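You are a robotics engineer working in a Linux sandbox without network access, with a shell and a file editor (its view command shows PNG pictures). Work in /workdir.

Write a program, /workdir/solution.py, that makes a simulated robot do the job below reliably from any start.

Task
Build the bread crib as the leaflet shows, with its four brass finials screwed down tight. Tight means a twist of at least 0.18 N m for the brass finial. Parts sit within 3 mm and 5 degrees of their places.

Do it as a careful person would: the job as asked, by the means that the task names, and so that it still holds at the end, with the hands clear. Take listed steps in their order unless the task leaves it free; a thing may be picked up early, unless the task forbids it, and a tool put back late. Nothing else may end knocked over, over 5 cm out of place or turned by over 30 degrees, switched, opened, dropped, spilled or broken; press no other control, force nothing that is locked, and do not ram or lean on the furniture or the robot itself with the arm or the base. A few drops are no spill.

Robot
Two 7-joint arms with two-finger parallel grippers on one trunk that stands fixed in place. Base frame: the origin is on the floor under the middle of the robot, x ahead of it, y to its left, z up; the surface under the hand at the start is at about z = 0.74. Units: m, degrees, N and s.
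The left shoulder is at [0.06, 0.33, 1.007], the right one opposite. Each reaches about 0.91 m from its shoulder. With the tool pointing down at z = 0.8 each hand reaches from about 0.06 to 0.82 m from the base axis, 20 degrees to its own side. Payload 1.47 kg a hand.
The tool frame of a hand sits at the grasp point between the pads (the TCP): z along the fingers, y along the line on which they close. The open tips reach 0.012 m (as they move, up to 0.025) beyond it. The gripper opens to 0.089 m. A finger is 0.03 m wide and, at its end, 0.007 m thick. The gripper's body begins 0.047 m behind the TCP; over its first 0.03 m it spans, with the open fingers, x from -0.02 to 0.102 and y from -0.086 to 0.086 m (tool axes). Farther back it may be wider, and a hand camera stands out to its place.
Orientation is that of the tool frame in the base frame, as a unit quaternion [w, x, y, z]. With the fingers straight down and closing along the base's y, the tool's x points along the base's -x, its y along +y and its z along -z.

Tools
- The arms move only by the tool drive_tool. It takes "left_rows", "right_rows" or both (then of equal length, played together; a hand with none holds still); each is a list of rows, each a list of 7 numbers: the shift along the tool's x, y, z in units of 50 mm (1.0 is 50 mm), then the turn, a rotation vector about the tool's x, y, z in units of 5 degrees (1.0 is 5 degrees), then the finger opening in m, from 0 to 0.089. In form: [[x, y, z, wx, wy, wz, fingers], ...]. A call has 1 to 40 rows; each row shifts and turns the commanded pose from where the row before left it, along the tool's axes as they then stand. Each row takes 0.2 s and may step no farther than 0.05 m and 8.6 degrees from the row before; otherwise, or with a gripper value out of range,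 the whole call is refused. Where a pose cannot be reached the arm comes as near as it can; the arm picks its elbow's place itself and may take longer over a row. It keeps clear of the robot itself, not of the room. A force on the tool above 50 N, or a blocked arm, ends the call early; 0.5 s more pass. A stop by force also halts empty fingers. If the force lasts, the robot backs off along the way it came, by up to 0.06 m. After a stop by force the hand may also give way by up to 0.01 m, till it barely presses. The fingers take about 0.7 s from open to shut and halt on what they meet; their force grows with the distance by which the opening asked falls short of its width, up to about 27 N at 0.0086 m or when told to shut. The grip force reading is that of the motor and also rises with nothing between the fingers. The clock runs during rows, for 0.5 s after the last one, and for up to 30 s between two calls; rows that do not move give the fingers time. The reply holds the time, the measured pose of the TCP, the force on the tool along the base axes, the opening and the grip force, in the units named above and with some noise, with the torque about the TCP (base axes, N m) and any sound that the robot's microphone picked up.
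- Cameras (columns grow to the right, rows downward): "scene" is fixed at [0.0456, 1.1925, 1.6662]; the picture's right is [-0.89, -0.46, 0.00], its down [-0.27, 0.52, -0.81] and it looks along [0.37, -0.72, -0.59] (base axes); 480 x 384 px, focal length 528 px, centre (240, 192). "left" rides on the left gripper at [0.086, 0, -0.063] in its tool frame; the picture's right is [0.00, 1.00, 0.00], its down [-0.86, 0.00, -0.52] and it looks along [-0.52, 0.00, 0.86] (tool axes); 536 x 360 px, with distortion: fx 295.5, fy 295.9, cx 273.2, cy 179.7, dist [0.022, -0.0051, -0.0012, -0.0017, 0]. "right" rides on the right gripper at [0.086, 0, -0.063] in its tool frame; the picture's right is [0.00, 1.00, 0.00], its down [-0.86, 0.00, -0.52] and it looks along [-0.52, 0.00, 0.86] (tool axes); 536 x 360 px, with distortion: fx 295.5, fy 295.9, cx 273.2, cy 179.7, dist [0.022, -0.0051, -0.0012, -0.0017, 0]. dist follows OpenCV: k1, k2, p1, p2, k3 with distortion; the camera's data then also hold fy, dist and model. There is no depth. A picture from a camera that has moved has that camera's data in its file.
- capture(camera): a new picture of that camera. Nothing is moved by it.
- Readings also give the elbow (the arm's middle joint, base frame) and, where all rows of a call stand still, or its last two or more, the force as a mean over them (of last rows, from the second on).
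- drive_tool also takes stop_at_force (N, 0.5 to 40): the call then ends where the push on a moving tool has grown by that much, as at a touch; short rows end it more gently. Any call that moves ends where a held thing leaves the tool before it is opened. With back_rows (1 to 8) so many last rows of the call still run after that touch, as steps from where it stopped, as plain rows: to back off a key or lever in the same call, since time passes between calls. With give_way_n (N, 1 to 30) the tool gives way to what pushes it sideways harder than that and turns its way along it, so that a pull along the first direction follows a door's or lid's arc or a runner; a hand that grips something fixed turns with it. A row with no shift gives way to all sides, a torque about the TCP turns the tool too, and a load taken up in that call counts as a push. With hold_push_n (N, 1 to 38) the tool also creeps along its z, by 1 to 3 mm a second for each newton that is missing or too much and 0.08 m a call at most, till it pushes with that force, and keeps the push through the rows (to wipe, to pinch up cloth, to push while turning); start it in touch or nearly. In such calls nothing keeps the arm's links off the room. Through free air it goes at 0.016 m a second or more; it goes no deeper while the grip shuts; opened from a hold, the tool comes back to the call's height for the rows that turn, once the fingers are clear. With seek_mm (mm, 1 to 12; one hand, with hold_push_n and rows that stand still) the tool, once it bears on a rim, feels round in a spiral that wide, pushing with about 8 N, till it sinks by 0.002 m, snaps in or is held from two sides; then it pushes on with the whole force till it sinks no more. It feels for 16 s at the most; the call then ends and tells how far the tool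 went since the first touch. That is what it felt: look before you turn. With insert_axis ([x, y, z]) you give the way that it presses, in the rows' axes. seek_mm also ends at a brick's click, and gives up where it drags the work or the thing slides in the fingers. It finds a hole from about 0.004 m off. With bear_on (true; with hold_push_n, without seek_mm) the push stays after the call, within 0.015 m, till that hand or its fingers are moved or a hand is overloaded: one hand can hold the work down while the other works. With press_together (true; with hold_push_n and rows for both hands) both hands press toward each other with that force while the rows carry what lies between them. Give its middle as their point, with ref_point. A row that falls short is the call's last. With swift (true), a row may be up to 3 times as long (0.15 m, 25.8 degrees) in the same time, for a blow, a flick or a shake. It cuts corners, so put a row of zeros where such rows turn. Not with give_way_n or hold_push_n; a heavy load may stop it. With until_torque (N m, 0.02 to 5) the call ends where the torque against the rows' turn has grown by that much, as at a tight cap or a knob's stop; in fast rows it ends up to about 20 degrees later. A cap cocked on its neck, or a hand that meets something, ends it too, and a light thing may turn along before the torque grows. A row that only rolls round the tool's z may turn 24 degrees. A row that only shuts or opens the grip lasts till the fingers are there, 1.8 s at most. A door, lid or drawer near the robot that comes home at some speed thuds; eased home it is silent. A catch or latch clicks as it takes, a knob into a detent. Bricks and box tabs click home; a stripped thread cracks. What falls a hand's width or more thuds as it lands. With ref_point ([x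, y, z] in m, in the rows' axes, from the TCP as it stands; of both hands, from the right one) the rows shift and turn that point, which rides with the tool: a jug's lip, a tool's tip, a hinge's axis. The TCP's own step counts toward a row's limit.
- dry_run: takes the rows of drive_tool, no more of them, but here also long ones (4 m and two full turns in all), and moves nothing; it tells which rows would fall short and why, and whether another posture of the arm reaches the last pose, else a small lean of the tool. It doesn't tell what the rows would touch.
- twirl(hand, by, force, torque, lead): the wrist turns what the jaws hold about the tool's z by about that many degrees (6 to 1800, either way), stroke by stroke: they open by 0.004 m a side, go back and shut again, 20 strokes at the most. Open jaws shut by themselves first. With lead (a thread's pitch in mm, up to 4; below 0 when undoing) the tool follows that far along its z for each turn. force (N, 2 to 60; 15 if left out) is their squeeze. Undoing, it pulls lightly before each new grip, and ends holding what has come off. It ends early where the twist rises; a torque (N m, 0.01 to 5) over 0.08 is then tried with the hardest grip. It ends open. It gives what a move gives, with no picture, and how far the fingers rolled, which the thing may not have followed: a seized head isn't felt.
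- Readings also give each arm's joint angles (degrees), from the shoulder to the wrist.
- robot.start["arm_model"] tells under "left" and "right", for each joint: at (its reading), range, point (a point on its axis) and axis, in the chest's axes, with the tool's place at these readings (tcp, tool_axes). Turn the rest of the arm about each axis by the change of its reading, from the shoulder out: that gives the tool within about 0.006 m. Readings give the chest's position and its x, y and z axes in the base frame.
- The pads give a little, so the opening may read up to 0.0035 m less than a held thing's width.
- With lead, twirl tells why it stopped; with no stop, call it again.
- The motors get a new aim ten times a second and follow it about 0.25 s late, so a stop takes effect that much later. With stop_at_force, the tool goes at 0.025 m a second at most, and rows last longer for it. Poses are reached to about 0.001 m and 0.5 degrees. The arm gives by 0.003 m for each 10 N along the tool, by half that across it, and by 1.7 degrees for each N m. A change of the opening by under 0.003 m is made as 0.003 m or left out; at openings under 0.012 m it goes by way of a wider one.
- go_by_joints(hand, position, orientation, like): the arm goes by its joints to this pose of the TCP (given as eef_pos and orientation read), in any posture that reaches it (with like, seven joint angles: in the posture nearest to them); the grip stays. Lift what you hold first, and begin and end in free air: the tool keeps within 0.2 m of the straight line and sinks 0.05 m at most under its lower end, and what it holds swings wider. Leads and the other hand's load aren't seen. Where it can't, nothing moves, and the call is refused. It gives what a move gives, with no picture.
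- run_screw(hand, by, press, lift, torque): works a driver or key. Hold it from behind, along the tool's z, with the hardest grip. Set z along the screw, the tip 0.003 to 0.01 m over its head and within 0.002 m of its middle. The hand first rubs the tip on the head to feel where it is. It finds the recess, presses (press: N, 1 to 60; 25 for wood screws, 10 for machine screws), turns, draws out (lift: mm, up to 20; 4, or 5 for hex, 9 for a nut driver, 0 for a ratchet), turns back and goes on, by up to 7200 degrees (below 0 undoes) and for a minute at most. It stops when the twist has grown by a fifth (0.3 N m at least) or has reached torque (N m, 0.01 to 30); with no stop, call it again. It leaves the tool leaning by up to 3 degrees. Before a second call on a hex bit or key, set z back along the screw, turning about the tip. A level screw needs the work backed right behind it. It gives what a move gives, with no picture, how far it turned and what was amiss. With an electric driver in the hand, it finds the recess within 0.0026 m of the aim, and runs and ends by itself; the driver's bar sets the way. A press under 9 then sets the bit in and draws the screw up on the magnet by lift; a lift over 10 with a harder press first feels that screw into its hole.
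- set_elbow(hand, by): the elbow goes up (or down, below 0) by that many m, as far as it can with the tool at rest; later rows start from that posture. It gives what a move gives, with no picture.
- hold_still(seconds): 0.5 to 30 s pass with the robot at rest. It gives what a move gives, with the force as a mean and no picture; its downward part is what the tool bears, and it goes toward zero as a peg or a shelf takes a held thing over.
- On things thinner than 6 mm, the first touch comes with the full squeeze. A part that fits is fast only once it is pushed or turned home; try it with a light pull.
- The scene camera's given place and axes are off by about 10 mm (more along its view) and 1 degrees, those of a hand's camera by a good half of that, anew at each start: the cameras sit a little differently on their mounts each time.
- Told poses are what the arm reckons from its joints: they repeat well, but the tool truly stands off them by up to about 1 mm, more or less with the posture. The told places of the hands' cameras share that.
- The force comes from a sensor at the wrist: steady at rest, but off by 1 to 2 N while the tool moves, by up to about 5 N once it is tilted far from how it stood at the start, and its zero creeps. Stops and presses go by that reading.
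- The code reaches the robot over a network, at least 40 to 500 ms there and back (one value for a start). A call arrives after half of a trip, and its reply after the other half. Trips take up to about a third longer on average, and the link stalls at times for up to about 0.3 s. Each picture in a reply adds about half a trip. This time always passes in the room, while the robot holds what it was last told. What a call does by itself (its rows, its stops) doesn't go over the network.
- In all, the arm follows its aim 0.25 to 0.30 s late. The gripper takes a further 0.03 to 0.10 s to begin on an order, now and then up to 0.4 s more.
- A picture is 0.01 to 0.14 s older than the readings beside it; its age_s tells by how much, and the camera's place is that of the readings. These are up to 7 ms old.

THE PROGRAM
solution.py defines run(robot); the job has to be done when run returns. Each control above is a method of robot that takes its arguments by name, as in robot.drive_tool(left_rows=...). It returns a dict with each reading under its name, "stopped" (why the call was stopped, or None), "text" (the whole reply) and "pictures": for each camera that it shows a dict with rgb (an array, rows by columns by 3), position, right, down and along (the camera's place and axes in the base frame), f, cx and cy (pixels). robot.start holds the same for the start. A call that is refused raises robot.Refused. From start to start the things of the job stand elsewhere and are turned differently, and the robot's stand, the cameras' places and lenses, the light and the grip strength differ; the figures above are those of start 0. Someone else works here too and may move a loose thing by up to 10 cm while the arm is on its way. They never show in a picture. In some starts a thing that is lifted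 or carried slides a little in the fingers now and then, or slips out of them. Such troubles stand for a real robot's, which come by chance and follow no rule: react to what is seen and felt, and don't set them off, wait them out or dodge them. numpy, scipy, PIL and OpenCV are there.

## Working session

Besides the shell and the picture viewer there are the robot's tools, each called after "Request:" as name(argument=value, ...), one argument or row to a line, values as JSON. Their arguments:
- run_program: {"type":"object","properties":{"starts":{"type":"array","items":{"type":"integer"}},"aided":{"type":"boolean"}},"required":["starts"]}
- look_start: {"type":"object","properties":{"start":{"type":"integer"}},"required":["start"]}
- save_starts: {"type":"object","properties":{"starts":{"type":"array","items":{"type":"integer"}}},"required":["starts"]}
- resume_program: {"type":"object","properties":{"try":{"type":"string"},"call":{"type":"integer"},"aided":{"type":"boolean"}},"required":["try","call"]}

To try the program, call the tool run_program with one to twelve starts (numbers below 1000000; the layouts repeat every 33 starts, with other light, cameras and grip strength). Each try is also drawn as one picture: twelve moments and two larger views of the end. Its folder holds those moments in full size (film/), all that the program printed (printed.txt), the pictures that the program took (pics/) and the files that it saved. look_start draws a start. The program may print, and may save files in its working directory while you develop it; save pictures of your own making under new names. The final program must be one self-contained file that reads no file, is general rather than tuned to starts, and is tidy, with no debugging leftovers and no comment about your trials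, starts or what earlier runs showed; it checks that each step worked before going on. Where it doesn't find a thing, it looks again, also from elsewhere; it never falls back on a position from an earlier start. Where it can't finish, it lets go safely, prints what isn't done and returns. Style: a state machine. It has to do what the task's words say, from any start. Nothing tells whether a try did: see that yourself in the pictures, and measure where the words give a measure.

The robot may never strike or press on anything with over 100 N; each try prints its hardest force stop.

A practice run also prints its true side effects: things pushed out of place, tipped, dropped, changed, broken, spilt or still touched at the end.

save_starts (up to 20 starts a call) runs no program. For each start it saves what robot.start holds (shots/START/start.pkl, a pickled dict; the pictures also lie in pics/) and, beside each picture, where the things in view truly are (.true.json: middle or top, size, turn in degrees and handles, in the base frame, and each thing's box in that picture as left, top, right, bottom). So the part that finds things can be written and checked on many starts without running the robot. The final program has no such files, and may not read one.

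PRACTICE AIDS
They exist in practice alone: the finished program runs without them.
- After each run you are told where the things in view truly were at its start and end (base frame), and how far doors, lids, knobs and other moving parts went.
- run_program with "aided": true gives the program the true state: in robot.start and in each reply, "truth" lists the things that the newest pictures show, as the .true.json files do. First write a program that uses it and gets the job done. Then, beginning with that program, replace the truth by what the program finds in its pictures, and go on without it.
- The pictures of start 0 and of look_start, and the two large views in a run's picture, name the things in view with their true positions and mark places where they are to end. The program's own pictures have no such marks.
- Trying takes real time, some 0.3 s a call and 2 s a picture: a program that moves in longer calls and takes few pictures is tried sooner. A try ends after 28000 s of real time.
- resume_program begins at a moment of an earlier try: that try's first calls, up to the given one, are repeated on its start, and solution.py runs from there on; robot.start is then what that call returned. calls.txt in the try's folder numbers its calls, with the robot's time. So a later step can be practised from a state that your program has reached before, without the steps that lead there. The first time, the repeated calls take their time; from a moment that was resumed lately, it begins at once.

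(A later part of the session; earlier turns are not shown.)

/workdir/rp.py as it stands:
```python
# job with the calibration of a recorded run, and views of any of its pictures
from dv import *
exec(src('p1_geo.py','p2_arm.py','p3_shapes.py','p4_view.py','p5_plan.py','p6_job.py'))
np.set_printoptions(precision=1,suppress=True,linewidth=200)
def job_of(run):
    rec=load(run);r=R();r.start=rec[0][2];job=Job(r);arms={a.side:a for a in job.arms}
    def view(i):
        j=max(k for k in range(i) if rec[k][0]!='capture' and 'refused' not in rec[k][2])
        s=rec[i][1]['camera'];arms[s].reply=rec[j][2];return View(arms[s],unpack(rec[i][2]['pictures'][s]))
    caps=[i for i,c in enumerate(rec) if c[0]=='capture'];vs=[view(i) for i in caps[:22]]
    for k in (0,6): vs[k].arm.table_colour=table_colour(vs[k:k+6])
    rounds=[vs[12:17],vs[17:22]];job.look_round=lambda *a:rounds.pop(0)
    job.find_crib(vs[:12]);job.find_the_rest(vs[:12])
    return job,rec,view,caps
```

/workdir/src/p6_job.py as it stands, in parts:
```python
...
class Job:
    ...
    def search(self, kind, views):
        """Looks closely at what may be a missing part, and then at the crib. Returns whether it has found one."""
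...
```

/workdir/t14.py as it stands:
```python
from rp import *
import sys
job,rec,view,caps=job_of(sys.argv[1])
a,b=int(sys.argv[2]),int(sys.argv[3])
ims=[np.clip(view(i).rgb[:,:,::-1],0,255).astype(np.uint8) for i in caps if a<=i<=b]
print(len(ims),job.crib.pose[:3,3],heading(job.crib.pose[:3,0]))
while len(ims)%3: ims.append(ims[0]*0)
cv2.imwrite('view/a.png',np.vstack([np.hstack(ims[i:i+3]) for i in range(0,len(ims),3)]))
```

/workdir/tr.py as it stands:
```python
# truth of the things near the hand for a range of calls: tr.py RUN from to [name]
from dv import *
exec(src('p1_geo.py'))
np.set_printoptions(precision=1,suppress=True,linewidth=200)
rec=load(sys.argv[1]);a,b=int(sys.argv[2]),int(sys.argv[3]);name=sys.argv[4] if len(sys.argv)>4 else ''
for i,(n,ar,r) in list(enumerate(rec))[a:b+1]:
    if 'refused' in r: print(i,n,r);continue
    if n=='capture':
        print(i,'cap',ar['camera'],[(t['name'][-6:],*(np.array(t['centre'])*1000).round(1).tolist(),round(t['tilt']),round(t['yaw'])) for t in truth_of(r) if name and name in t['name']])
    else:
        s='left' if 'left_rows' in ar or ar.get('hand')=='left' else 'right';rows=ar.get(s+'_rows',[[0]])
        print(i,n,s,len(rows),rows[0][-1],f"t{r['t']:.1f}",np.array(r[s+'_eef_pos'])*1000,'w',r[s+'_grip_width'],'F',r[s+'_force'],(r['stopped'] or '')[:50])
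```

View /workdir/runs/030_start63/film.png

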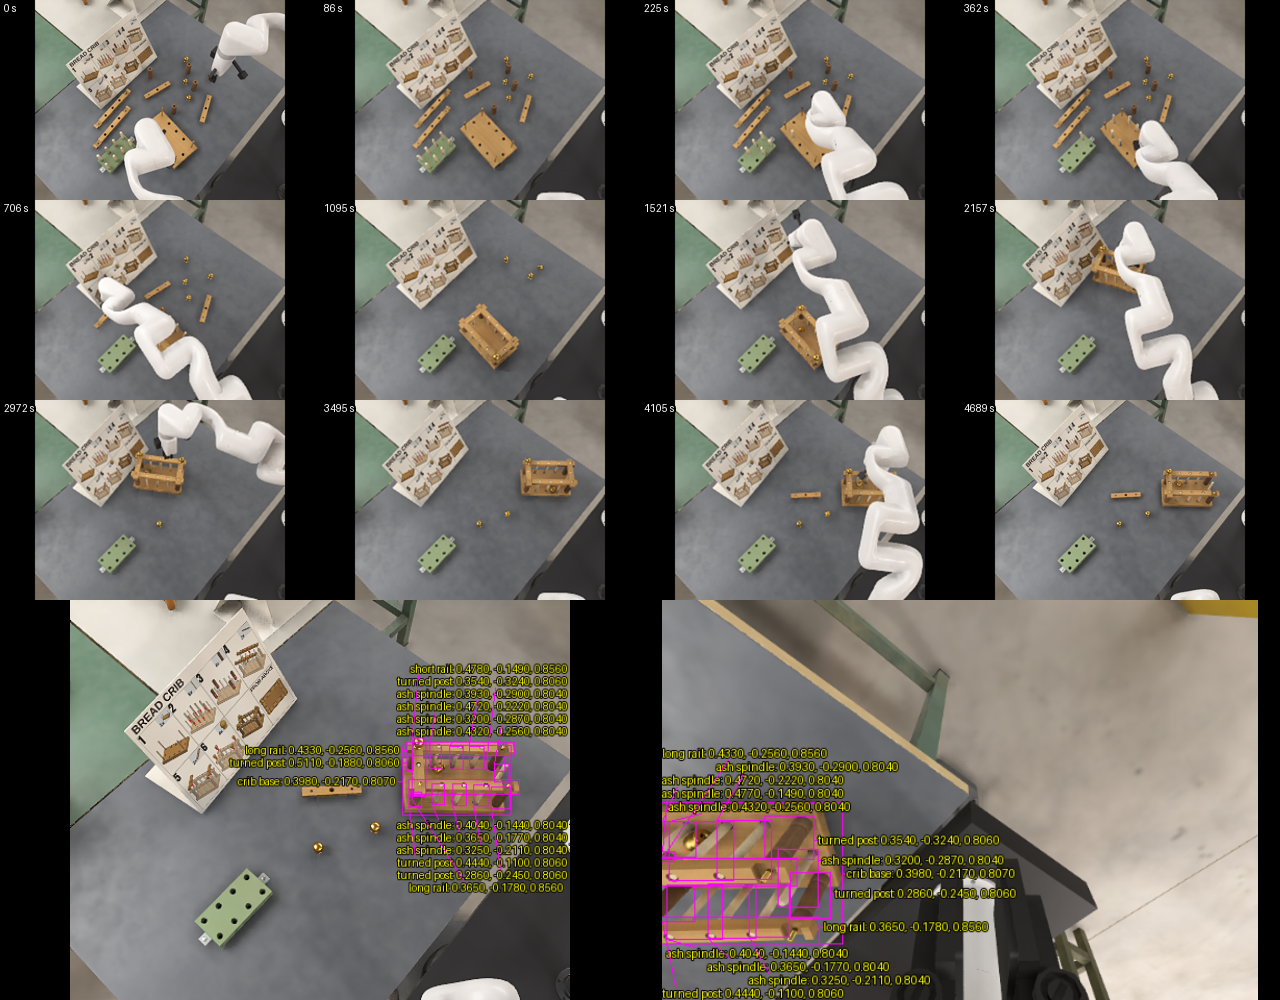

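```bash
cd /workdir && awk -F'[][ ]' '$2>=518 && $2<=566' runs/030_start63/log.txt | cut -c1-330; echo; grep -n "twirl" runs/030_start63/log.txt | cut -c1-420; python tr.py 030_start63 550 566
```

```text
[524 1332]     -> right finial cost 0.5 open 0.045 [ 520. -314.  767.] [29.3  0.   0. ] None cpu 48
[526 1369]     fit  finial 0.91 [-1.2 -0.1  0. ] [ 0. -0. -1.]
[527 1378]     lower False h -1.0 e [-0.2 -0.4 -1. ] [-0.2  0.2  0.2] F [0.4, -0.1, 0.4] J [-6, -31]
[529 1380]     fit held finial 0.60 [-0.3 -0.1  0. ] [ 0.  -0.1 -0. ]
[529 1380] carry right w 0.0257
[530 1384]     -> right finial cost 12.9 open 0.045 [645.   5. 766.] [15.2  0.   0.1] SPARE cpu 0
[531 1384]     fit held finial 0.29 [ 0.  -0.1  2.2] [-0. -0. -0.]
[532 1392]     lower False h 9.3 e [ 0.7 -0.2 -0.7] [-0.2 -0.1  0. ] F [0.5, -0.6, -0.4] J [4, -13]
[533 1392]     fit held finial 0.30 [-0.  -0.1 -0.1] [ 0. -0. -0.]
[534 1395]     lower True h 2.1 e [0.9 0.3 0. ] [-0.2 -0.   0. ] F [0.4, 0.1, 0.4] J [4, -13]
[534 1395] release right w 0.0257
[537 1398]     fit  finial 0.91 [ 4.1 -3.5 -0. ] [ 0.  -0.   0.5]
[537 1398]     -> left finial cost 3.8 open 0.045 [634. -14. 770.] [-103.6   29.2    7. ] None cpu 10
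[540 1424]     fit  finial 0.91 [0.5 1.4 0. ] [-0.   0.  -0.5]
[541 1433]     lower False h 0.3 e [-0.  -1.7  0.3] [-0.3 -0.   0.3] F [-0.4, 1.3, 0.0] J [7, -70]
[543 1434]     fit held finial 0.13 [0.6 0.1 0. ] [ 0.  -0.1  0. ]
[543 1434] carry left w 0.0257
[544 1442]     -> left finial cost 7.7 open 0.045 [ 564. -129.  771.] [72.3 57.2 18.3] SPARE cpu 0
[545 1442]     fit held finial 0.21 [ 0.   0.1 -1. ] [ 0.  -0.1 -0. ]
[546 1450]     lower False h 10.2 e [ 1.  -0.4  0.2] [-0.3  0.1  0.1] F [-0.4, 1.2, -0.8] J [-19, 122]
[547 1450]     fit held finial 0.21 [ 0.1 -0.  -3.3] [-0.  -0.1  0. ]
[548 1454]     lower True h -2.2 e [ 0.9 -1.3  0. ] [ 0.1 -0.5  0.3] F [-0.7, 1.5, 0.3] J [-19, 123]
[548 1454] release left w 0.0257
[551 1457]     fit  finial 1.00 [-0.8 -2.1 -0. ] [ 0.  -0.  -0.1]
[551 1457]     -> left finial cost 0.5 open 0.045 [ 579. -122.  770.] [-9.1  0.   0. ] None cpu 1
[553 1464]     fit  finial 0.80 [-0.6 -0.1 -0. ] [-0.  -0.   0.7]
[554 1472]     lower False h 0.8 e [ 0.  -0.1  0.8] [ 0.1  0.1 -0.1] F [-0.4, 1.5, -0.2] J [10, -4]
[556 1474]     fit held finial 0.31 [ 2.9 -0.   0. ] [-0.  0. -0.]
[556 1474] carry left w 0.0257
[557 1481]     -> left finial cost 1.2 open 0.045 [568. 212. 895.] [136.7   0.    0. ] crib cpu 0
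[558 1481]     fit held finial 0.26 [-0.   0.  -0.1] [-0.   0.1  0. ]
[558 1481]     fit  base 0.81 [-2.4 -0.2  0.1] [-0.   0.  -0.5]
[559 1484]     lower False h 21.3 e [-0.1 -0.2  0.3] [-0.  -0.   0.2] F [-0.8, 1.6, -0.9] J [-19, 133]
[560 1484]     fit held finial 0.43 [-0. -0.  0.] [ 0.   0.1 -0. ]
[560 1484]     fit  base 0.80 [-0.2 -0.1  0.1] [-0.  0. -0.]
[561 1488]     lower True h 5.1 e [0.3 0.7 0. ] [-0.  -0.2  0.3] F [-0.8, 1.6, -1.5] J [-19, 133]
[561 1488] screw left w 0.0257
[562 1496]     stroke 36 [-3.4, 4.2, 2.0] [-0.1, -0.04, 0.0] 0.9042 
[563 1497]     drive_tool None ['heard: thud'] {'heard': 'thud'}
[565 1502] !! screw Setback('the finial is not on its rod')
[565 1502] recover left w 0.0000

415:[612 1704]     twirl None [] {'fingers rolled': -911.0, 'strokes': 7}
416:[613 1768]     twirl None [] {'fingers rolled': -720.0, 'strokes': 5}
417:[614 1832]     twirl None [] {'fingers rolled': -710.0, 'strokes': 5}
493:[825 2474]     twirl None [] {'fingers rolled': -661.0, 'strokes': 8}
494:[826 2541]     twirl None [] {'fingers rolled': -484.0, 'strokes': 8}
495:[827 2565]     twirl it has come off its thread and is still held [] {'fingers rolled': -330.0, 'strokes': 3}
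509:[842 2647]     twirl it turns too hard, or the strokes slip, at about 0.45 N m [] {'fingers rolled': -173.0, 'strokes': 5}
510:[843 2678]     twirl the grip shut on nothing [] {'fingers rolled': -120.0, 'strokes': 3}
511:[844 2680]     twirl the jaws are shut, and hold nothing [] {'fingers rolled': 0.0, 'strokes': 0}
546:[965 3085]     twirl None [] {'fingers rolled': -901.0, 'strokes': 7}
547:[966 3149]     twirl None [] {'fingers rolled': -730.0, 'strokes': 5}
548:[967 3211]     twirl it has come off its thread and is still held [] {'fingers rolled': -720.0, 'strokes': 5}
550 drive_tool left 8 0.04478612153434526 t1457.1 [ 564.8 -130.3  933.4] w 0.0452 F [-0.5, 1.3, -0.2] 
551 cap left []
552 drive_tool left 24 0.04478612153434526 t1464.0 [ 578.4 -121.8  935.5] w 0.0452 F [-0.4, 1.4, -0.4] 
553 cap left []
554 drive_tool left 38 0.04478612153434526 t1472.5 [ 578.6 -122.3  770.8] w 0.0452 F [-0.4, 1.5, -0.2] 
555 drive_tool left 1 0.0 t1473.7 [ 578.7 -122.3  771. ] w 0.0257 F [-0.3, 1.7, -0.2] 
556 cap left []
557 drive_tool left 34 0.0 t1481.3 [567.4 211.6 940.9] w 0.0257 F [-0.5, 1.4, -1.0] 
558 cap left []
559 drive_tool left 7 0.0 t1483.7 [565.6 210.8 916.8] w 0.0257 F [-0.8, 1.6, -0.9] 
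560 cap left []
561 drive_tool left 21 0.0 t1487.9 [565.9 211.5 900.7] w 0.0257 F [-0.8, 1.6, -1.5] stopped in row 15 (left hand): the force on the to
562 drive_tool left 36 0.0 t1495.7 [563.9 209.5 904.2] w 0.0257 F [-3.4, 4.2, 2.0] 
563 drive_tool left 1 0.033786121534345265 t1497.2 [563.9 209.5 904.2] w 0.0337 F [-0.7, 1.4, -0.3] 
564 drive_tool left 16 0.033786121534345265 t1501.0 [567.7 207.8 902.8] w 0.0337 F [-0.4, 1.5, -0.3] 
565 drive_tool left 1 0.0 t1502.2 [567.6 207.8 902.7] w 0.0 F [-0.7, 1.5, -0.3] 
566 drive_tool left 1 0.0 t1503.0 [567.6 207.8 902.7] w 0.0 F [-0.8, 1.6, -0.3] 
```

```bash
cd /workdir && python t14.py 030_start63 524 566; ls runs/030_start63/pics | wc -l
```

```text
14 [0.5 0.2 0.8] -7.125445879150018
1180
```

View /workdir/view/a.png

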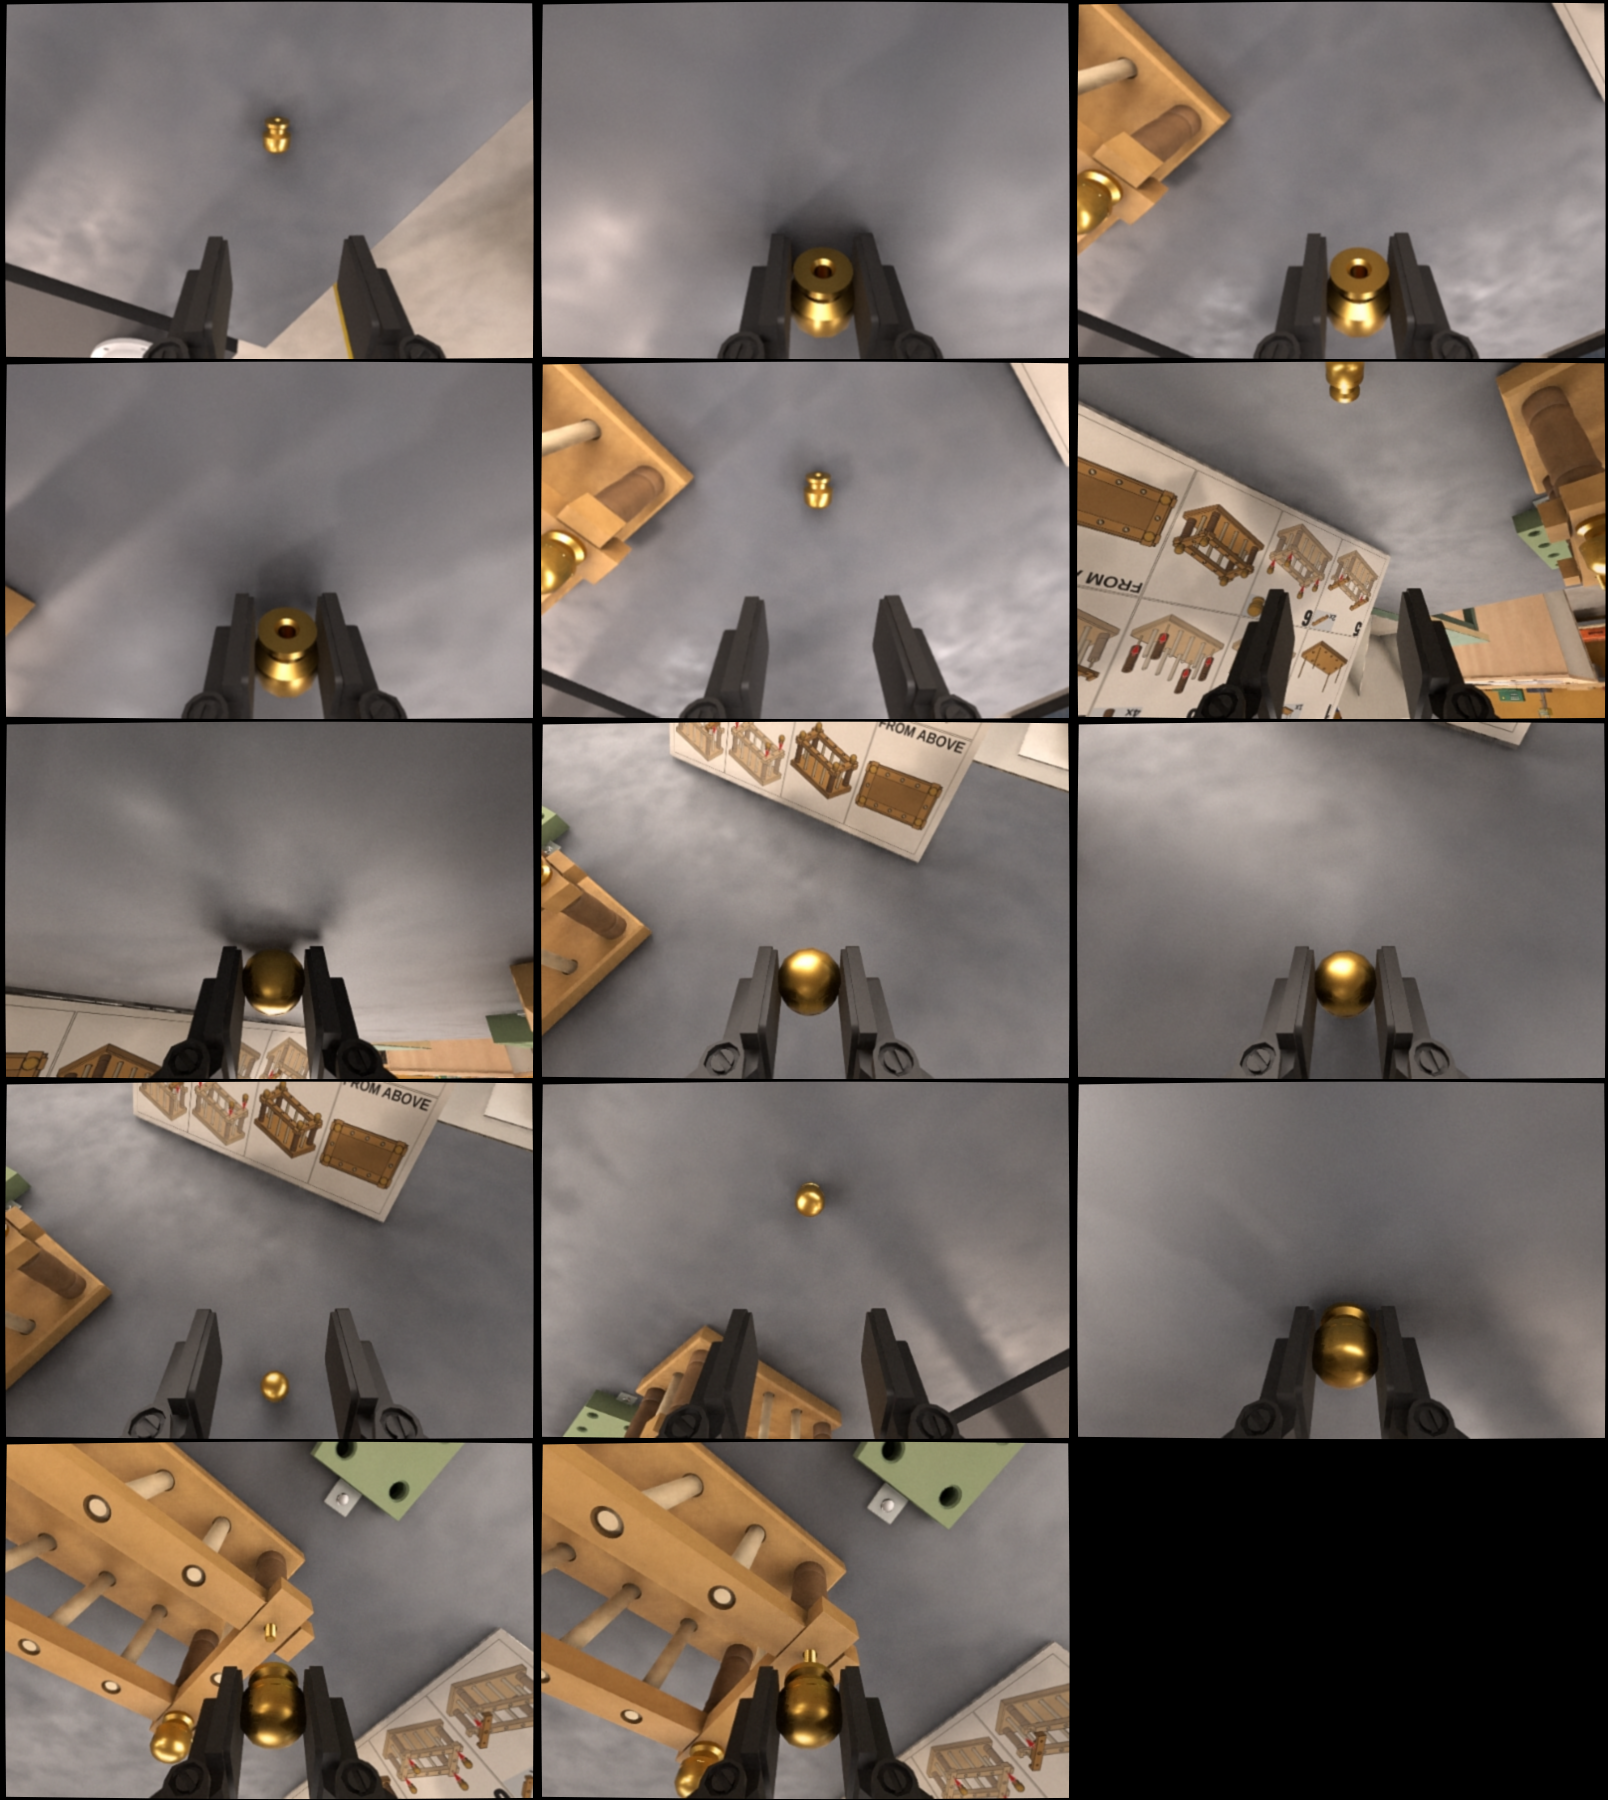

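```bash
cd /workdir && cat fin.py; cat > fin2.py <<'E'
# every finial put on a rod: hold fits, height at the touch, first stroke
import glob,re,sys
for d in sorted(sum([glob.glob(f'runs/{a}_*') for a in sys.argv[1:]],[])):
    L=open(d+'/log.txt').read().split('\n')
    for i,l in enumerate(L):
        if re.search(r'\] screw ',l):
            j=max(k for k in range(i) if '] carry' in L[k] or '] regrip' in L[k])
            fits=[re.sub(r'\s+',' ',re.search(r'finial (\S+ \[.*?\])',x)[1]) for x in L[j-1:i] if 'fit held' in x]
            hs=[re.search(r' h (\S+)',x)[1] for x in L[j:i] if 'lower True' in x]
            st=[]
            for x in L[i+1:]:
                if 'stroke' not in x: break
                st.append(x)
            print(d[5:],l.split()[0],fits[0],[f.split()[0] for f in fits[1:]],hs,len(st),re.search(r'\[[^\]]*,.*',st[0])[0][:40])
E
python fin2.py 028 029 030 | awk '{print}' | cut -c1-150 > a.txt; wc -l a.txt; python - <<'E'
import re
for l in open('/workdir/a.txt'):
    m=re.search(r' (\d\.\d\d) \[ ?(\S+)',l);hs=re.findall(r"\['([^\]]*)'\]",l)[-1]
    if abs(float(m[2]))>0.9 or ',' in hs or float(m[1])<0.4 or not 5.5<float(hs.split("'")[0])<8: print(l.strip())
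E
```

```text
import re,glob,sys
for run in sorted(glob.glob(f'runs/{sys.argv[1]}_*')):
    L=open(run+'/log.txt').read().split('\n');out=[]
    for i,l in enumerate(L):
        if re.search(r'\] screw ',l):
            pre=[x for x in L[i-4:i] if 'lower True' in x]
            hs=[re.search(r'h (\S+)',x)[1] for x in pre]
            j=i+1;n=0;F=[]
            while 'stroke' in L[j]:
                F.append([float(v) for v in re.search(r'stroke \d+ \[(.*?)\]',L[j])[1].split(',')]);last=L[j];j+=1
            row=re.search(r'in row (\d+)',last)
            nb=next((x for x in L[j:] if 'fit  base' in x),'')
            m=re.search(r'base \S+ \[(.*?)\] \[(.*?)\]',nb)
            out.append(f"h{'>'.join(hs)} n{len(F)-1+int(row[1] if row else 0)/12:.1f} F{sum((f[0]**2+f[1]**2)**.5 for f in F)/len(F):.1f} r{m[2].split()[2] if m else ''}")
    print(run[-2:],' | '.join(out))
139 a.txt
028_start33 [297 0.36 [2.9 0.2 0. ] ['0.24', '0.11'] ['5.8'] 8 [-0.1, 2.6, -3.0] [-0.04, 0.04, 0.04] 0.
028_start33 [351 0.08 [ 1. -0.1 0. ] ['0.30', '0.27'] ['9.5', '6.0'] 8 [-1.9, 2.4, -2.1] [0.06, -0.12, 0.04] 0.
028_start33 [400 0.09 [ 0.9 -0.1 0. ] ['0.33', '0.30'] ['6.8'] 8 [3.0, 0.4, -4.0] [0.08, -0.1, 0.05] 0.89
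028_start33 [452 0.36 [ 3.1 -0. 0. ] ['0.22', '0.47'] ['5.5'] 8 [-0.8, 1.8, -1.9] [-0.11, -0.03, 0.0] 0.
028_start34 [447 0.24 [3.1 0.1 0. ] ['0.33', '0.27'] ['6.0'] 8 [3.4, 1.7, -1.3] [0.01, 0.05, 0.04] 0.89
028_start34 [498 0.26 [0.9 0.1 0. ] ['0.39', '0.33'] ['6.0'] 8 [-0.7, 1.0, -2.6] [-0.05, -0.03, -0.01]
028_start34 [560 0.34 [ 1.8 -0. 0. ] ['0.28', '0.35'] ['6.2'] 8 [0.4, 3.7, -2.5] [0.01, 0.03, 0.01] 0.89
028_start34 [627 0.40 [2.4 0. 0. ] ['0.43', '0.51'] ['5.9'] 8 [1.4, 2.0, -3.1] [-0.03, -0.11, 0.0] 0.8
028_start35 [296 0.23 [0.5 0.1 0. ] ['0.31', '0.29'] ['9.5', '5.5'] 8 [0.0, -1.1, -2.7] [0.25, -0.04, -0.02] 0
028_start35 [347 0.45 [ 1.1 -0.2 0. ] ['0.27', '0.39'] ['6.1'] 8 [1.0, 3.0, -4.8] [0.01, -0.13, 0.04] 0.8
028_start35 [397 0.44 [1.2 0.1 0. ] ['0.37', '0.41'] ['6.8'] 8 [-0.5, 1.7, -1.1] [-0.05, -0.07, 0.02] 0
028_start35 [463 0.19 [ 0.3 0.2 -0. ] ['0.34', '0.43'] ['9.5', '6.0'] 8 [0.7, 2.0, -4.1] [0.07, -0.15, 0.02] 0.9
028_start36 [336 0.26 [ 1.3 -0. 0. ] ['0.30', '0.38'] ['6.0'] 8 [-3.5, 0.1, -2.0] [0.09, -0.04, 0.04] 0.
028_start36 [386 0.19 [ 1.7 -0.1 -0. ] ['0.38', '0.37'] ['5.8'] 8 [2.0, 3.7, -2.0] [0.08, 0.03, -0.01] 0.8
028_start36 [436 0.25 [ 0.1 -0.1 0. ] ['0.13', '0.35'] ['6.8'] 8 [2.1, -3.1, -1.8] [0.11, 0.03, 0.04] 0.9
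028_start36 [499 0.40 [ 2.5 -0.1 0. ] ['0.33', '0.46'] ['5.9'] 8 [1.8, 2.6, -3.0] [-0.08, 0.0, 0.02] 0.89
028_start37 [295 0.24 [ 1.6 -0.1 0. ] ['0.34', '0.34'] ['6.0'] 8 [-2.1, 1.4, -2.5] [0.0, 0.11, 0.02] 0.90
028_start37 [345 0.19 [ 2.1 -0.1 0. ] ['0.27', '0.28'] ['5.5'] 8 [0.1, 3.1, -2.6] [0.05, 0.04, 0.01] 0.89
028_start37 [396 0.35 [ 2.1 -0. 0. ] ['0.23', '0.33'] ['6.2'] 8 [2.3, 2.1, -1.9] [0.0, -0.07, 0.0] 0.900
028_start37 [461 0.18 [2.4 0.1 0. ] ['0.27', '0.46'] ['4.8'] 9 [1.7, 2.0, 1.5] [0.08, 0.0, -0.02] 0.901
028_start38 [292 0.27 [ 0.9 -0.1 0. ] ['0.25', '0.40'] ['6.8'] 8 [1.5, 3.0, -1.9] [-0.06, 0.0, 0.02] 0.89
028_start38 [342 0.35 [ 1.4 0.3 -0. ] ['0.27', '0.35'] ['6.1'] 8 [1.1, 4.0, -4.8] [-0.04, -0.02, 0.03] 0.
028_start38 [394 0.34 [0.9 0.1 0. ] ['0.21', '0.41'] ['7.5'] 8 [2.3, 1.6, -3.6] [0.01, -0.02, 0.03] 0.8
028_start39 [308 0.20 [ 0.7 -0.1 0. ] ['0.29', '0.41'] ['7.8'] 8 [0.8, 3.5, -2.9] [-0.05, 0.12, -0.02] 0.
028_start39 [357 0.32 [ 0.9 0. -0. ] ['0.21', '0.31'] ['7.3'] 8 [1.3, 0.5, -2.5] [-0.07, 0.19, -0.04] 0.
028_start39 [465 0.34 [0.8 0.2 0. ] ['0.20', '0.29'] ['7.4'] 8 [-0.7, 0.2, -3.0] [0.01, -0.02, 0.0] 0.8
028_start39 [530 0.39 [0.6 0. 0. ] ['0.51', '0.46'] ['6.4'] 8 [0.6, 1.0, -3.5] [-0.11, 0.15, 0.01] 0.9
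028_start40 [292 0.27 [ 0.8 -0.1 0. ] ['0.28', '0.42'] ['7.6'] 8 [-1.5, 1.7, -2.8] [0.06, 0.1, 0.02] 0.89
028_start40 [344 0.33 [1.2 0.1 0. ] ['0.25', '0.36'] ['6.7'] 8 [0.5, -0.3, -2.8] [0.05, 0.1, 0.0] 0.898
028_start40 [393 0.29 [2.1 0. 0. ] ['0.39', '0.41'] ['5.9'] 8 [3.1, 1.8, -3.2] [0.02, 0.17, 0.03] 0.89
028_start40 [457 0.12 [ 0.4 -0.1 0. ] ['0.34', '0.41'] ['7.4'] 8 [0.5, 0.4, -3.5] [0.05, 0.13, 0.01] 0.89
028_start41 [292 0.26 [1.6 0. 0. ] ['0.34', '0.26'] ['5.7'] 8 [-1.1, 2.8, 0.6] [0.06, -0.05, 0.02] 0.9
028_start41 [341 0.27 [ 1.9 -0. 0. ] ['0.28', '0.47'] ['6.8'] 8 [1.0, 0.9, -3.2] [-0.04, 0.01, 0.01] 0.8
028_start41 [405 0.43 [ 1.7 0. -0. ] ['0.35', '0.48'] ['6.2'] 8 [-0.8, 1.2, -3.0] [-0.16, -0.03, 0.0] 0.
028_start41 [470 0.30 [ 2.3 -0.1 0. ] ['0.37', '0.47'] ['7.2'] 8 [2.5, -0.2, -5.4] [-0.17, -0.09, 0.01] 0
028_start42 [297 0.32 [1.3 0.2 0. ] ['0.18', '0.14'] ['3.7'] 8 [-0.4, 2.7, -2.1] [0.04, 0.02, 0.01] 0.8
028_start42 [347 0.30 [0.8 0.2 0. ] ['0.26', '0.41'] ['5.7'] 8 [-1.1, 2.8, -3.4] [0.07, 0.05, 0.03] 0.9
028_start42 [440 0.25 [2. 0.1 0. ] ['0.34', '0.25'] ['4.6'] 8 [-0.3, 2.5, -2.0] [0.04, 0.03, 0.02] 0.8
028_start42 [503 0.08 [ 0.9 -0. -0. ] ['0.34', '0.40'] ['5.9'] 8 [3.4, 0.3, -2.3] [0.08, 0.07, 0.04] 0.89
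028_start43 [296 0.21 [2.3 0. 0. ] ['0.26', '0.30'] ['4.8'] 8 [-0.4, 3.6, -3.0] [-0.01, 0.09, 0.04] 0.
028_start43 [346 0.13 [2.6 0.1 0. ] ['0.24', '0.21'] ['4.3'] 8 [-2.9, 2.7, -0.2] [-0.07, 0.04, 0.03] 0.
028_start43 [412 0.36 [ 2.5 -0.2 0. ] ['0.29', '0.18'] ['9.4', '4.1'] 8 [5.4, 2.8, -2.0] [-0.08, -0.14, 0.03] 0.
028_start43 [477 0.25 [2.6 0. 0. ] ['0.39', '0.27'] ['4.8'] 8 [4.7, -3.1, -2.6] [0.1, -0.02, 0.02] 0.9
028_start44 [415 0.31 [-0.2 -0.2 0. ] ['0.39', '0.22'] ['9.0', '5.3'] 8 [-0.4, 1.5, -5.1] [0.08, 0.02, 0.05] 0.8
028_start44 [466 0.31 [-0. -0. 0.] ['0.28', '0.38'] ['8.7', '2.8'] 8 [0.6, -0.7, -6.3] [0.09, 0.13, 0.02] 0.8
029_start45 [308 0.31 [ 2.6 -0. 0. ] ['0.29', '0.15'] ['6.4'] 8 [-3.2, 1.5, -1.9] [0.03, -0.06, 0.03] 0.
029_start45 [358 0.30 [ 2.1 -0. 0. ] ['0.41', '0.40'] ['6.5'] 8 [-1.3, 3.3, -3.3] [0.13, -0.03, 0.04] 0.
029_start45 [408 0.47 [ 2.1 -0.1 0. ] ['0.28', '0.47'] ['6.6'] 8 [-0.8, 0.6, -3.1] [0.03, -0.06, 0.01] 0.
029_start45 [472 0.26 [ 1.4 -0.2 0. ] ['0.39', '0.50'] ['6.7'] 8 [3.2, 0.1, -3.6] [0.01, -0.02, 0.02] 0.8
029_start46 [319 0.27 [1.1 0.1 0. ] ['0.43', '0.41'] ['7.4'] 8 [-0.1, 0.7, -2.9] [0.05, -0.05, -0.01] 0
029_start46 [370 0.14 [0.7 0.1 0. ] ['0.33', '0.39'] ['7.5'] 8 [-1.3, 0.4, -2.9] [0.02, -0.01, 0.01] 0.
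029_start46 [419 0.46 [ 1.6 -0.2 0. ] ['0.38', '0.24'] ['6.3'] 8 [2.3, 1.8, -2.6] [0.06, -0.02, 0.02] 0.9
029_start46 [484 0.16 [0.5 0. 0. ] ['0.44', '0.35'] ['8.2', '7.0'] 8 [-1.1, 0.1, -3.2] [-0.08, -0.1, 0.01] 0.
029_start48 [295 0.30 [2.1 0. 0. ] ['0.23', '0.35'] ['6.3'] 8 [0.4, 2.8, -2.3] [-0.09, 0.05, 0.0] 0.89
029_start48 [345 0.22 [ 2.9 -0.2 0. ] ['0.25', '0.17'] ['5.2'] 8 [-1.1, 2.8, -2.6] [-0.04, 0.0, 0.03] 0.8
029_start48 [396 0.31 [3. 0.1 0. ] ['0.38', '0.30'] ['6.3'] 8 [4.0, 2.8, -2.9] [0.02, -0.07, 0.02] 0.8
029_start48 [448 0.22 [ 2.5 -0.2 0. ] ['0.24', '0.38'] ['5.3'] 8 [2.0, 2.6, -2.6] [-0.02, 0.0, 0.04] 0.89
029_start49 [328 0.27 [ 1.4 -0.1 0. ] ['0.35', '0.30'] ['7.0'] 8 [0.7, 0.9, -2.2] [0.02, 0.02, 0.0] 0.897
029_start49 [381 0.19 [0.4 0. 0. ] ['0.25', '0.27'] ['8.8', '4.6'] 8 [-0.4, 0.3, -3.5] [0.06, -0.06, -0.01] 0
029_start49 [444 0.26 [1.6 0.1 0. ] ['0.30', '0.39'] ['7.1'] 8 [-0.5, -0.3, -2.6] [-0.01, 0.01, 0.0] 0.
029_start49 [509 0.21 [1.2 0.2 0. ] ['0.32', '0.37'] ['4.7'] 8 [0.1, -0.1, -3.1] [0.03, -0.04, -0.01] 0
029_start50 [333 0.25 [ 0.5 -0.2 0. ] ['0.30', '0.33'] ['7.1'] 8 [0.9, 0.3, -3.4] [-0.05, 0.07, -0.01] 0.
029_start50 [385 0.39 [ 1.7 -0.1 0. ] ['0.24', '0.44'] ['6.0'] 8 [-0.5, -0.2, -3.3] [0.04, -0.08, -0.04]
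029_start50 [435 0.29 [ 1.7 -0. -0. ] ['0.35', '0.36'] ['5.9'] 8 [0.1, 2.5, -2.4] [0.09, -0.09, 0.0] 0.89
029_start50 [497 0.40 [1.5 0. 0. ] ['0.35', '0.34'] ['6.2'] 8 [-0.7, -0.1, -3.5] [0.07, -0.08, -0.04]
029_start51 [348 0.31 [ 2.3 -0.1 0. ] ['0.30', '0.30'] ['5.4'] 8 [-0.6, -0.3, -3.4] [0.02, -0.16, 0.01] 0
029_start51 [397 0.23 [2.5 0.1 0. ] ['0.12', '0.41'] ['5.2'] 9 [1.3, 1.9, -1.6] [0.0, -0.16, 0.0] 0.899
029_start51 [452 0.30 [ 2.1 -0.1 -0. ] ['0.26', '0.29'] ['5.0'] 8 [0.3, 2.3, -3.1] [0.06, -0.08, 0.02] 0.8
029_start51 [517 0.27 [2.6 0.1 0. ] ['0.20', '0.20'] ['4.3'] 8 [-1.0, -0.2, -2.7] [0.07, -0.13, 0.0] 0.
029_start52 [292 0.10 [0.5 0. 0. ] ['0.29', '0.32'] ['7.2'] 8 [-2.1, 2.0, -2.9] [-0.03, -0.08, 0.04] 0
029_start52 [341 0.23 [ 1.3 0.2 -0. ] ['0.34', '0.37'] ['6.5'] 8 [-0.2, 0.5, -3.2] [-0.04, -0.06, 0.0] 0.
029_start52 [392 0.23 [1.1 0.1 0. ] ['0.27', '0.34'] ['7.2'] 8 [2.7, 0.8, -3.5] [0.04, -0.07, 0.01] 0.9
029_start52 [444 0.11 [1.5 0.1 0. ] ['0.28', '0.33'] ['6.1'] 8 [-1.8, 2.4, -2.5] [-0.02, -0.06, 0.03] 0
029_start53 [292 0.23 [ 1.8 -0.1 0. ] ['0.18', '0.26'] ['4.8'] 8 [0.4, 2.4, -2.4] [0.06, 0.03, -0.02] 0.8
029_start53 [342 0.40 [1.4 0.1 0. ] ['0.36', '0.31'] ['5.7'] 8 [-1.6, 2.2, -1.8] [-0.01, 0.05, 0.0] 0.8
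029_start53 [393 0.29 [2.9 0. 0. ] ['0.34', '0.43'] ['4.9'] 8 [5.0, 1.6, -1.2] [0.05, -0.07, 0.03] 0.8
029_start53 [444 0.33 [ 1.9 -0. 0. ] ['0.42', '0.46'] ['5.3'] 8 [2.8, 2.4, -1.6] [0.01, 0.07, 0.0] 0.898
029_start54 [343 0.31 [ 2.8 -0.3 0. ] ['0.20', '0.31'] ['4.6'] 8 [0.5, 4.0, -1.9] [0.07, 0.08, 0.02] 0.89
029_start54 [392 0.27 [1.9 0.3 0. ] ['0.32', '0.31'] ['4.9'] 8 [0.2, 0.1, -2.6] [-0.11, 0.02, 0.01] 0.8
029_start54 [455 0.20 [ 1. -0.2 0. ] ['0.32', '0.22'] ['6.8'] 8 [-1.1, 2.7, -2.7] [-0.01, 0.0, 0.02] 0.8
029_start54 [520 0.17 [2.9 0.1 0. ] ['0.41', '0.26'] ['4.9'] 8 [3.2, 2.4, -2.4] [0.04, -0.17, 0.03] 0.9
029_start55 [297 0.11 [ 1.8 0.1 -0. ] ['0.32', '0.31'] ['6.9'] 8 [-1.3, 1.3, -2.5] [0.08, 0.1, 0.02] 0.89
029_start55 [348 0.31 [2. 0. 0.] ['0.35', '0.34'] ['6.6'] 8 [2.5, 2.9, -2.5] [-0.23, -0.02, 0.02] 0.
029_start55 [401 0.23 [2.8 0. 0. ] ['0.22', '0.32'] ['4.9'] 8 [0.0, 1.0, -5.4] [0.07, 0.12, 0.02] 0.89
029_start55 [451 0.29 [2.1 0. 0. ] ['0.35', '0.38'] ['5.6'] 8 [5.1, 2.7, -2.2] [-0.18, -0.05, 0.04] 0.
029_start77 [419 0.45 [ 2.2 -0. 0. ] ['0.30', '0.42'] ['6.7'] 8 [2.0, 2.8, -1.3] [-0.09, 0.14, -0.01] 0.
029_start77 [468 0.27 [ 2. -0.2 0. ] ['0.31', '0.28'] ['6.2'] 8 [3.9, 2.1, -2.0] [-0.05, 0.15, -0.01] 0.
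029_start77 [522 0.29 [ 0.7 -0.1 0. ] ['0.21', '0.34'] ['8.6', '6.1'] 8 [-0.2, 0.3, -2.6] [-0.07, -0.06, 0.0] 0.
029_start77 [730 0.35 [2.1 0. 0. ] ['0.38', '0.36'] ['5.5'] 8 [-1.0, 1.0, -2.6] [-0.06, -0.06, 0.01] 0
030_start56 [291 0.40 [2.8 0. 0. ] ['0.23', '0.13'] ['7.1'] 9 [-2.9, 0.8, 2.4] [0.0, 0.09, -0.01] 0.90
030_start56 [347 0.27 [ 2.7 -0.2 0. ] ['0.23', '0.12'] ['5.5'] 8 [-0.6, 2.8, -2.8] [-0.04, 0.06, -0.01] 0
030_start56 [396 0.22 [ 0.8 -0.1 -0. ] ['0.31', '0.47'] ['6.7'] 8 [-0.5, 2.7, -3.5] [-0.05, 0.03, 0.01] 0.
030_start56 [503 0.32 [ 2.7 -0.1 0. ] ['0.32', '0.37'] ['5.4'] 8 [5.2, 0.2, -2.1] [-0.06, -0.08, 0.0] 0.8
030_start57 [322 0.20 [ 2.4 0. -0. ] ['0.27', '0.09'] ['6.2'] 8 [-0.6, 3.0, -2.1] [-0.09, -0.02, 0.03] 0
030_start57 [371 0.30 [2. 0.2 0. ] ['0.37', '0.46'] ['5.7'] 8 [0.1, 2.8, -2.5] [-0.04, -0.01, 0.03] 0.
030_start57 [433 0.52 [ 2. -0.2 0. ] ['0.26', '0.48'] ['5.7'] 8 [2.0, 2.1, -2.7] [-0.02, 0.01, 0.0] 0.89
030_start57 [495 0.36 [ 2. -0.1 0. ] ['0.29', '0.45'] ['6.0'] 8 [1.1, 2.9, -2.5] [-0.06, -0.01, 0.01] 0.
030_start58 [296 0.30 [-0.1 -0. 0. ] ['0.19', '0.29'] ['10.0', '7.3'] 8 [-2.1, -1.6, -2.7] [0.13, -0.04, 0.0] 0.
030_start58 [348 0.36 [ 1.8 -0.2 0. ] ['0.37', '0.33'] ['5.5'] 8 [0.5, 3.6, -3.0] [-0.07, -0.1, 0.02] 0.8
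030_start58 [397 0.41 [ 1.9 -0.1 0. ] ['0.27', '0.32'] ['5.1'] 8 [1.1, -0.3, -4.4] [-0.03, -0.09, -0.01]
030_start58 [460 0.23 [-0.1 -0.2 0. ] ['0.23', '0.31'] ['7.6'] 8 [-0.9, -0.8, -3.4] [0.18, -0.12, 0.02] 0
030_start59 [478 0.11 [ 1.2 -0.1 -0. ] ['0.31', '0.31'] ['5.7'] 8 [-1.1, 4.2, -2.8] [-0.09, -0.08, 0.03] 0
030_start59 [527 0.17 [1.3 0. 0. ] ['0.37', '0.42'] ['6.3'] 8 [-2.0, 3.1, -3.0] [-0.09, -0.11, 0.03] 0
030_start59 [576 0.27 [ 1.5 -0.1 0. ] ['0.34', '0.38'] ['6.3'] 8 [-0.4, 1.5, -2.6] [-0.04, -0.07, 0.03] 0
030_start59 [686 0.42 [ 2.3 -0. 0. ] ['0.36', '0.39'] ['5.6'] 8 [3.0, 0.3, -0.3] [0.02, -0.34, 0.01] 0.9
030_start60 [294 0.30 [0.5 0. 0. ] ['0.22', '0.23'] ['6.6'] 8 [-2.5, -0.2, -2.2] [-0.03, 0.09, 0.04] 0
030_start60 [346 0.33 [2.3 0. 0. ] ['0.32', '0.27'] ['6.1'] 8 [2.9, 0.6, -1.1] [0.0, 0.01, 0.01] 0.900
030_start60 [441 0.38 [ 2.7 -0.3 0. ] ['0.37', '0.49'] ['5.8'] 8 [5.1, -1.4, -2.4] [0.0, -0.08, 0.01] 0.9
030_start60 [503 0.48 [ 2.6 -0.3 -0. ] ['0.33', '0.52'] ['5.7'] 8 [2.8, -3.0, -2.0] [0.07, -0.05, 0.02] 0.
030_start61 [298 0.25 [0.8 0.1 0. ] ['0.43', '0.46'] ['4.2'] 8 [0.0, 0.5, -3.1] [-0.03, 0.01, 0.03] 0.8
030_start61 [348 0.14 [ 0.2 -0.1 0. ] ['0.35', '0.34'] ['7.3'] 8 [-2.0, 1.2, -1.5] [-0.04, 0.03, 0.01] 0.
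030_start61 [397 0.20 [ 0.6 -0. 0. ] ['0.30', '0.33'] ['6.1'] 8 [1.5, -0.1, -2.4] [-0.08, 0.09, 0.03] 0.
030_start61 [462 0.29 [2.5 0.1 0. ] ['0.47', '0.35'] ['6.2'] 8 [4.8, 0.5, -3.4] [0.05, -0.18, 0.04] 0.9
030_start62 [296 0.37 [2.3 0.1 0. ] ['0.49', '0.43'] ['3.2'] 8 [-1.7, 2.7, -1.8] [-0.04, -0.06, 0.04] 0
030_start62 [348 0.37 [1.3 0.1 0. ] ['0.26', '0.38'] ['7.4'] 8 [-2.6, 1.7, -0.5] [0.09, -0.14, 0.03] 0.
030_start62 [400 0.35 [2.6 0.1 0. ] ['0.38', '0.24'] ['5.4'] 8 [0.8, 2.6, -2.3] [0.01, -0.02, 0.04] 0.8
030_start62 [452 0.22 [ 0.6 -0.1 0. ] ['0.27', '0.28'] ['9.4', '5.4'] 8 [0.0, 0.0, -1.6] [0.09, -0.1, 0.01] 0.89
030_start63 [384 0.31 [ 2.2 -0. 0. ] ['0.24', '0.36'] ['8.7', '4.1'] 8 [3.4, -0.5, -3.6] [0.0, -0.18, 0.03] 0.9
030_start63 [436 0.37 [0.3 0. 0. ] ['0.49', '0.42'] ['6.9'] 8 [0.9, 0.2, -2.8] [-0.02, 0.09, -0.01] 0.
030_start63 [485 0.24 [1.5 0.2 0. ] ['0.55', '0.28'] ['6.5'] 8 [-1.2, 2.1, -2.9] [-0.03, 0.02, 0.02] 0.
030_start63 [561 0.31 [ 2.9 -0. 0. ] ['0.26', '0.43'] ['5.1'] 1 [-3.4, 4.2, 2.0] [-0.1, -0.04, 0.0] 0.90
030_start64 [297 0.41 [ 2. -0.2 -0. ] ['0.32', '0.48'] ['5.9'] 8 [-0.1, 0.3, -2.6] [-0.04, 0.02, 0.0] 0.8
030_start64 [346 0.26 [ 0.8 -0. 0. ] ['0.30', '0.42'] ['6.4'] 8 [-0.9, 1.2, -2.6] [-0.07, -0.06, 0.01] 0
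030_start64 [396 0.21 [ 0.8 -0. 0. ] ['0.28', '0.38'] ['6.6'] 8 [-0.3, 3.6, -3.0] [-0.04, -0.07, 0.02] 0
030_start64 [508 0.19 [1.1 0.1 0. ] ['0.20', '0.34'] ['6.4'] 8 [1.8, 0.2, -2.8] [0.29, -0.01, 0.04] 0.9
030_start65 [313 0.41 [1.9 0.1 0. ] ['0.32', '0.22'] ['5.8'] 8 [1.9, 1.4, -1.7] [-0.07, -0.07, 0.03] 0.
030_start65 [366 0.27 [ 2. -0.1 0. ] ['0.27', '0.38'] ['9.5', '3.6'] 8 [1.9, 2.0, -3.7] [0.16, 0.04, 0.01] 0.89
030_start65 [415 0.28 [ 2.2 -0.1 0. ] ['0.31', '0.22'] ['3.9'] 8 [1.3, 2.4, -2.8] [0.18, -0.02, 0.0] 0.89
030_start65 [478 0.29 [2. 0.1 0. ] ['0.39', '0.51'] ['5.4'] 8 [2.1, 2.6, -2.3] [-0.07, -0.08, 0.05] 0.
030_start80 [369 0.21 [ 0.6 -0.1 0. ] ['0.27', '0.38'] ['9.4', '4.7'] 8 [-1.9, 2.6, -1.2] [-0.02, 0.05, 0.04] 0.
030_start80 [420 0.26 [ 0.8 -0.2 0. ] ['0.32', '0.35'] ['5.5'] 8 [-1.0, 0.1, -3.2] [0.06, 0.04, 0.03] 0.8
030_start80 [485 0.06 [ 0.4 -0.1 0. ] ['0.23', '0.37'] ['6.5'] 8 [0.5, 0.6, -2.9] [-0.01, -0.03, -0.01] 0
030_start80 [550 0.12 [ 0.4 -0.1 0. ] ['0.25', '0.34'] ['6.7'] 8 [0.3, -0.1, -3.3] [-0.02, 0.0, 0.03] 0.8
030_start87 [371 0.30 [ 2.2 -0. 0. ] ['0.26', '0.26'] ['5.8'] 8 [1.4, 3.0, -4.0] [0.06, -0.01, 0.02] 0.8
030_start87 [420 0.29 [1.7 0.1 0. ] ['0.24', '0.32'] ['5.3'] 8 [2.3, 3.2, -3.5] [0.0, 0.07, 0.02] 0.899
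030_start87 [483 0.38 [ 2. -0.3 -0. ] ['0.31', '0.31'] ['5.5'] 8 [2.7, 2.1, -2.5] [-0.03, 0.15, 0.02] 0.8
030_start87 [548 0.29 [ 1.4 -0.2 -0. ] ['0.30', '0.44'] ['5.7'] 8 [3.8, 1.9, -3.1] [-0.04, 0.13, 0.03] 0.8
```

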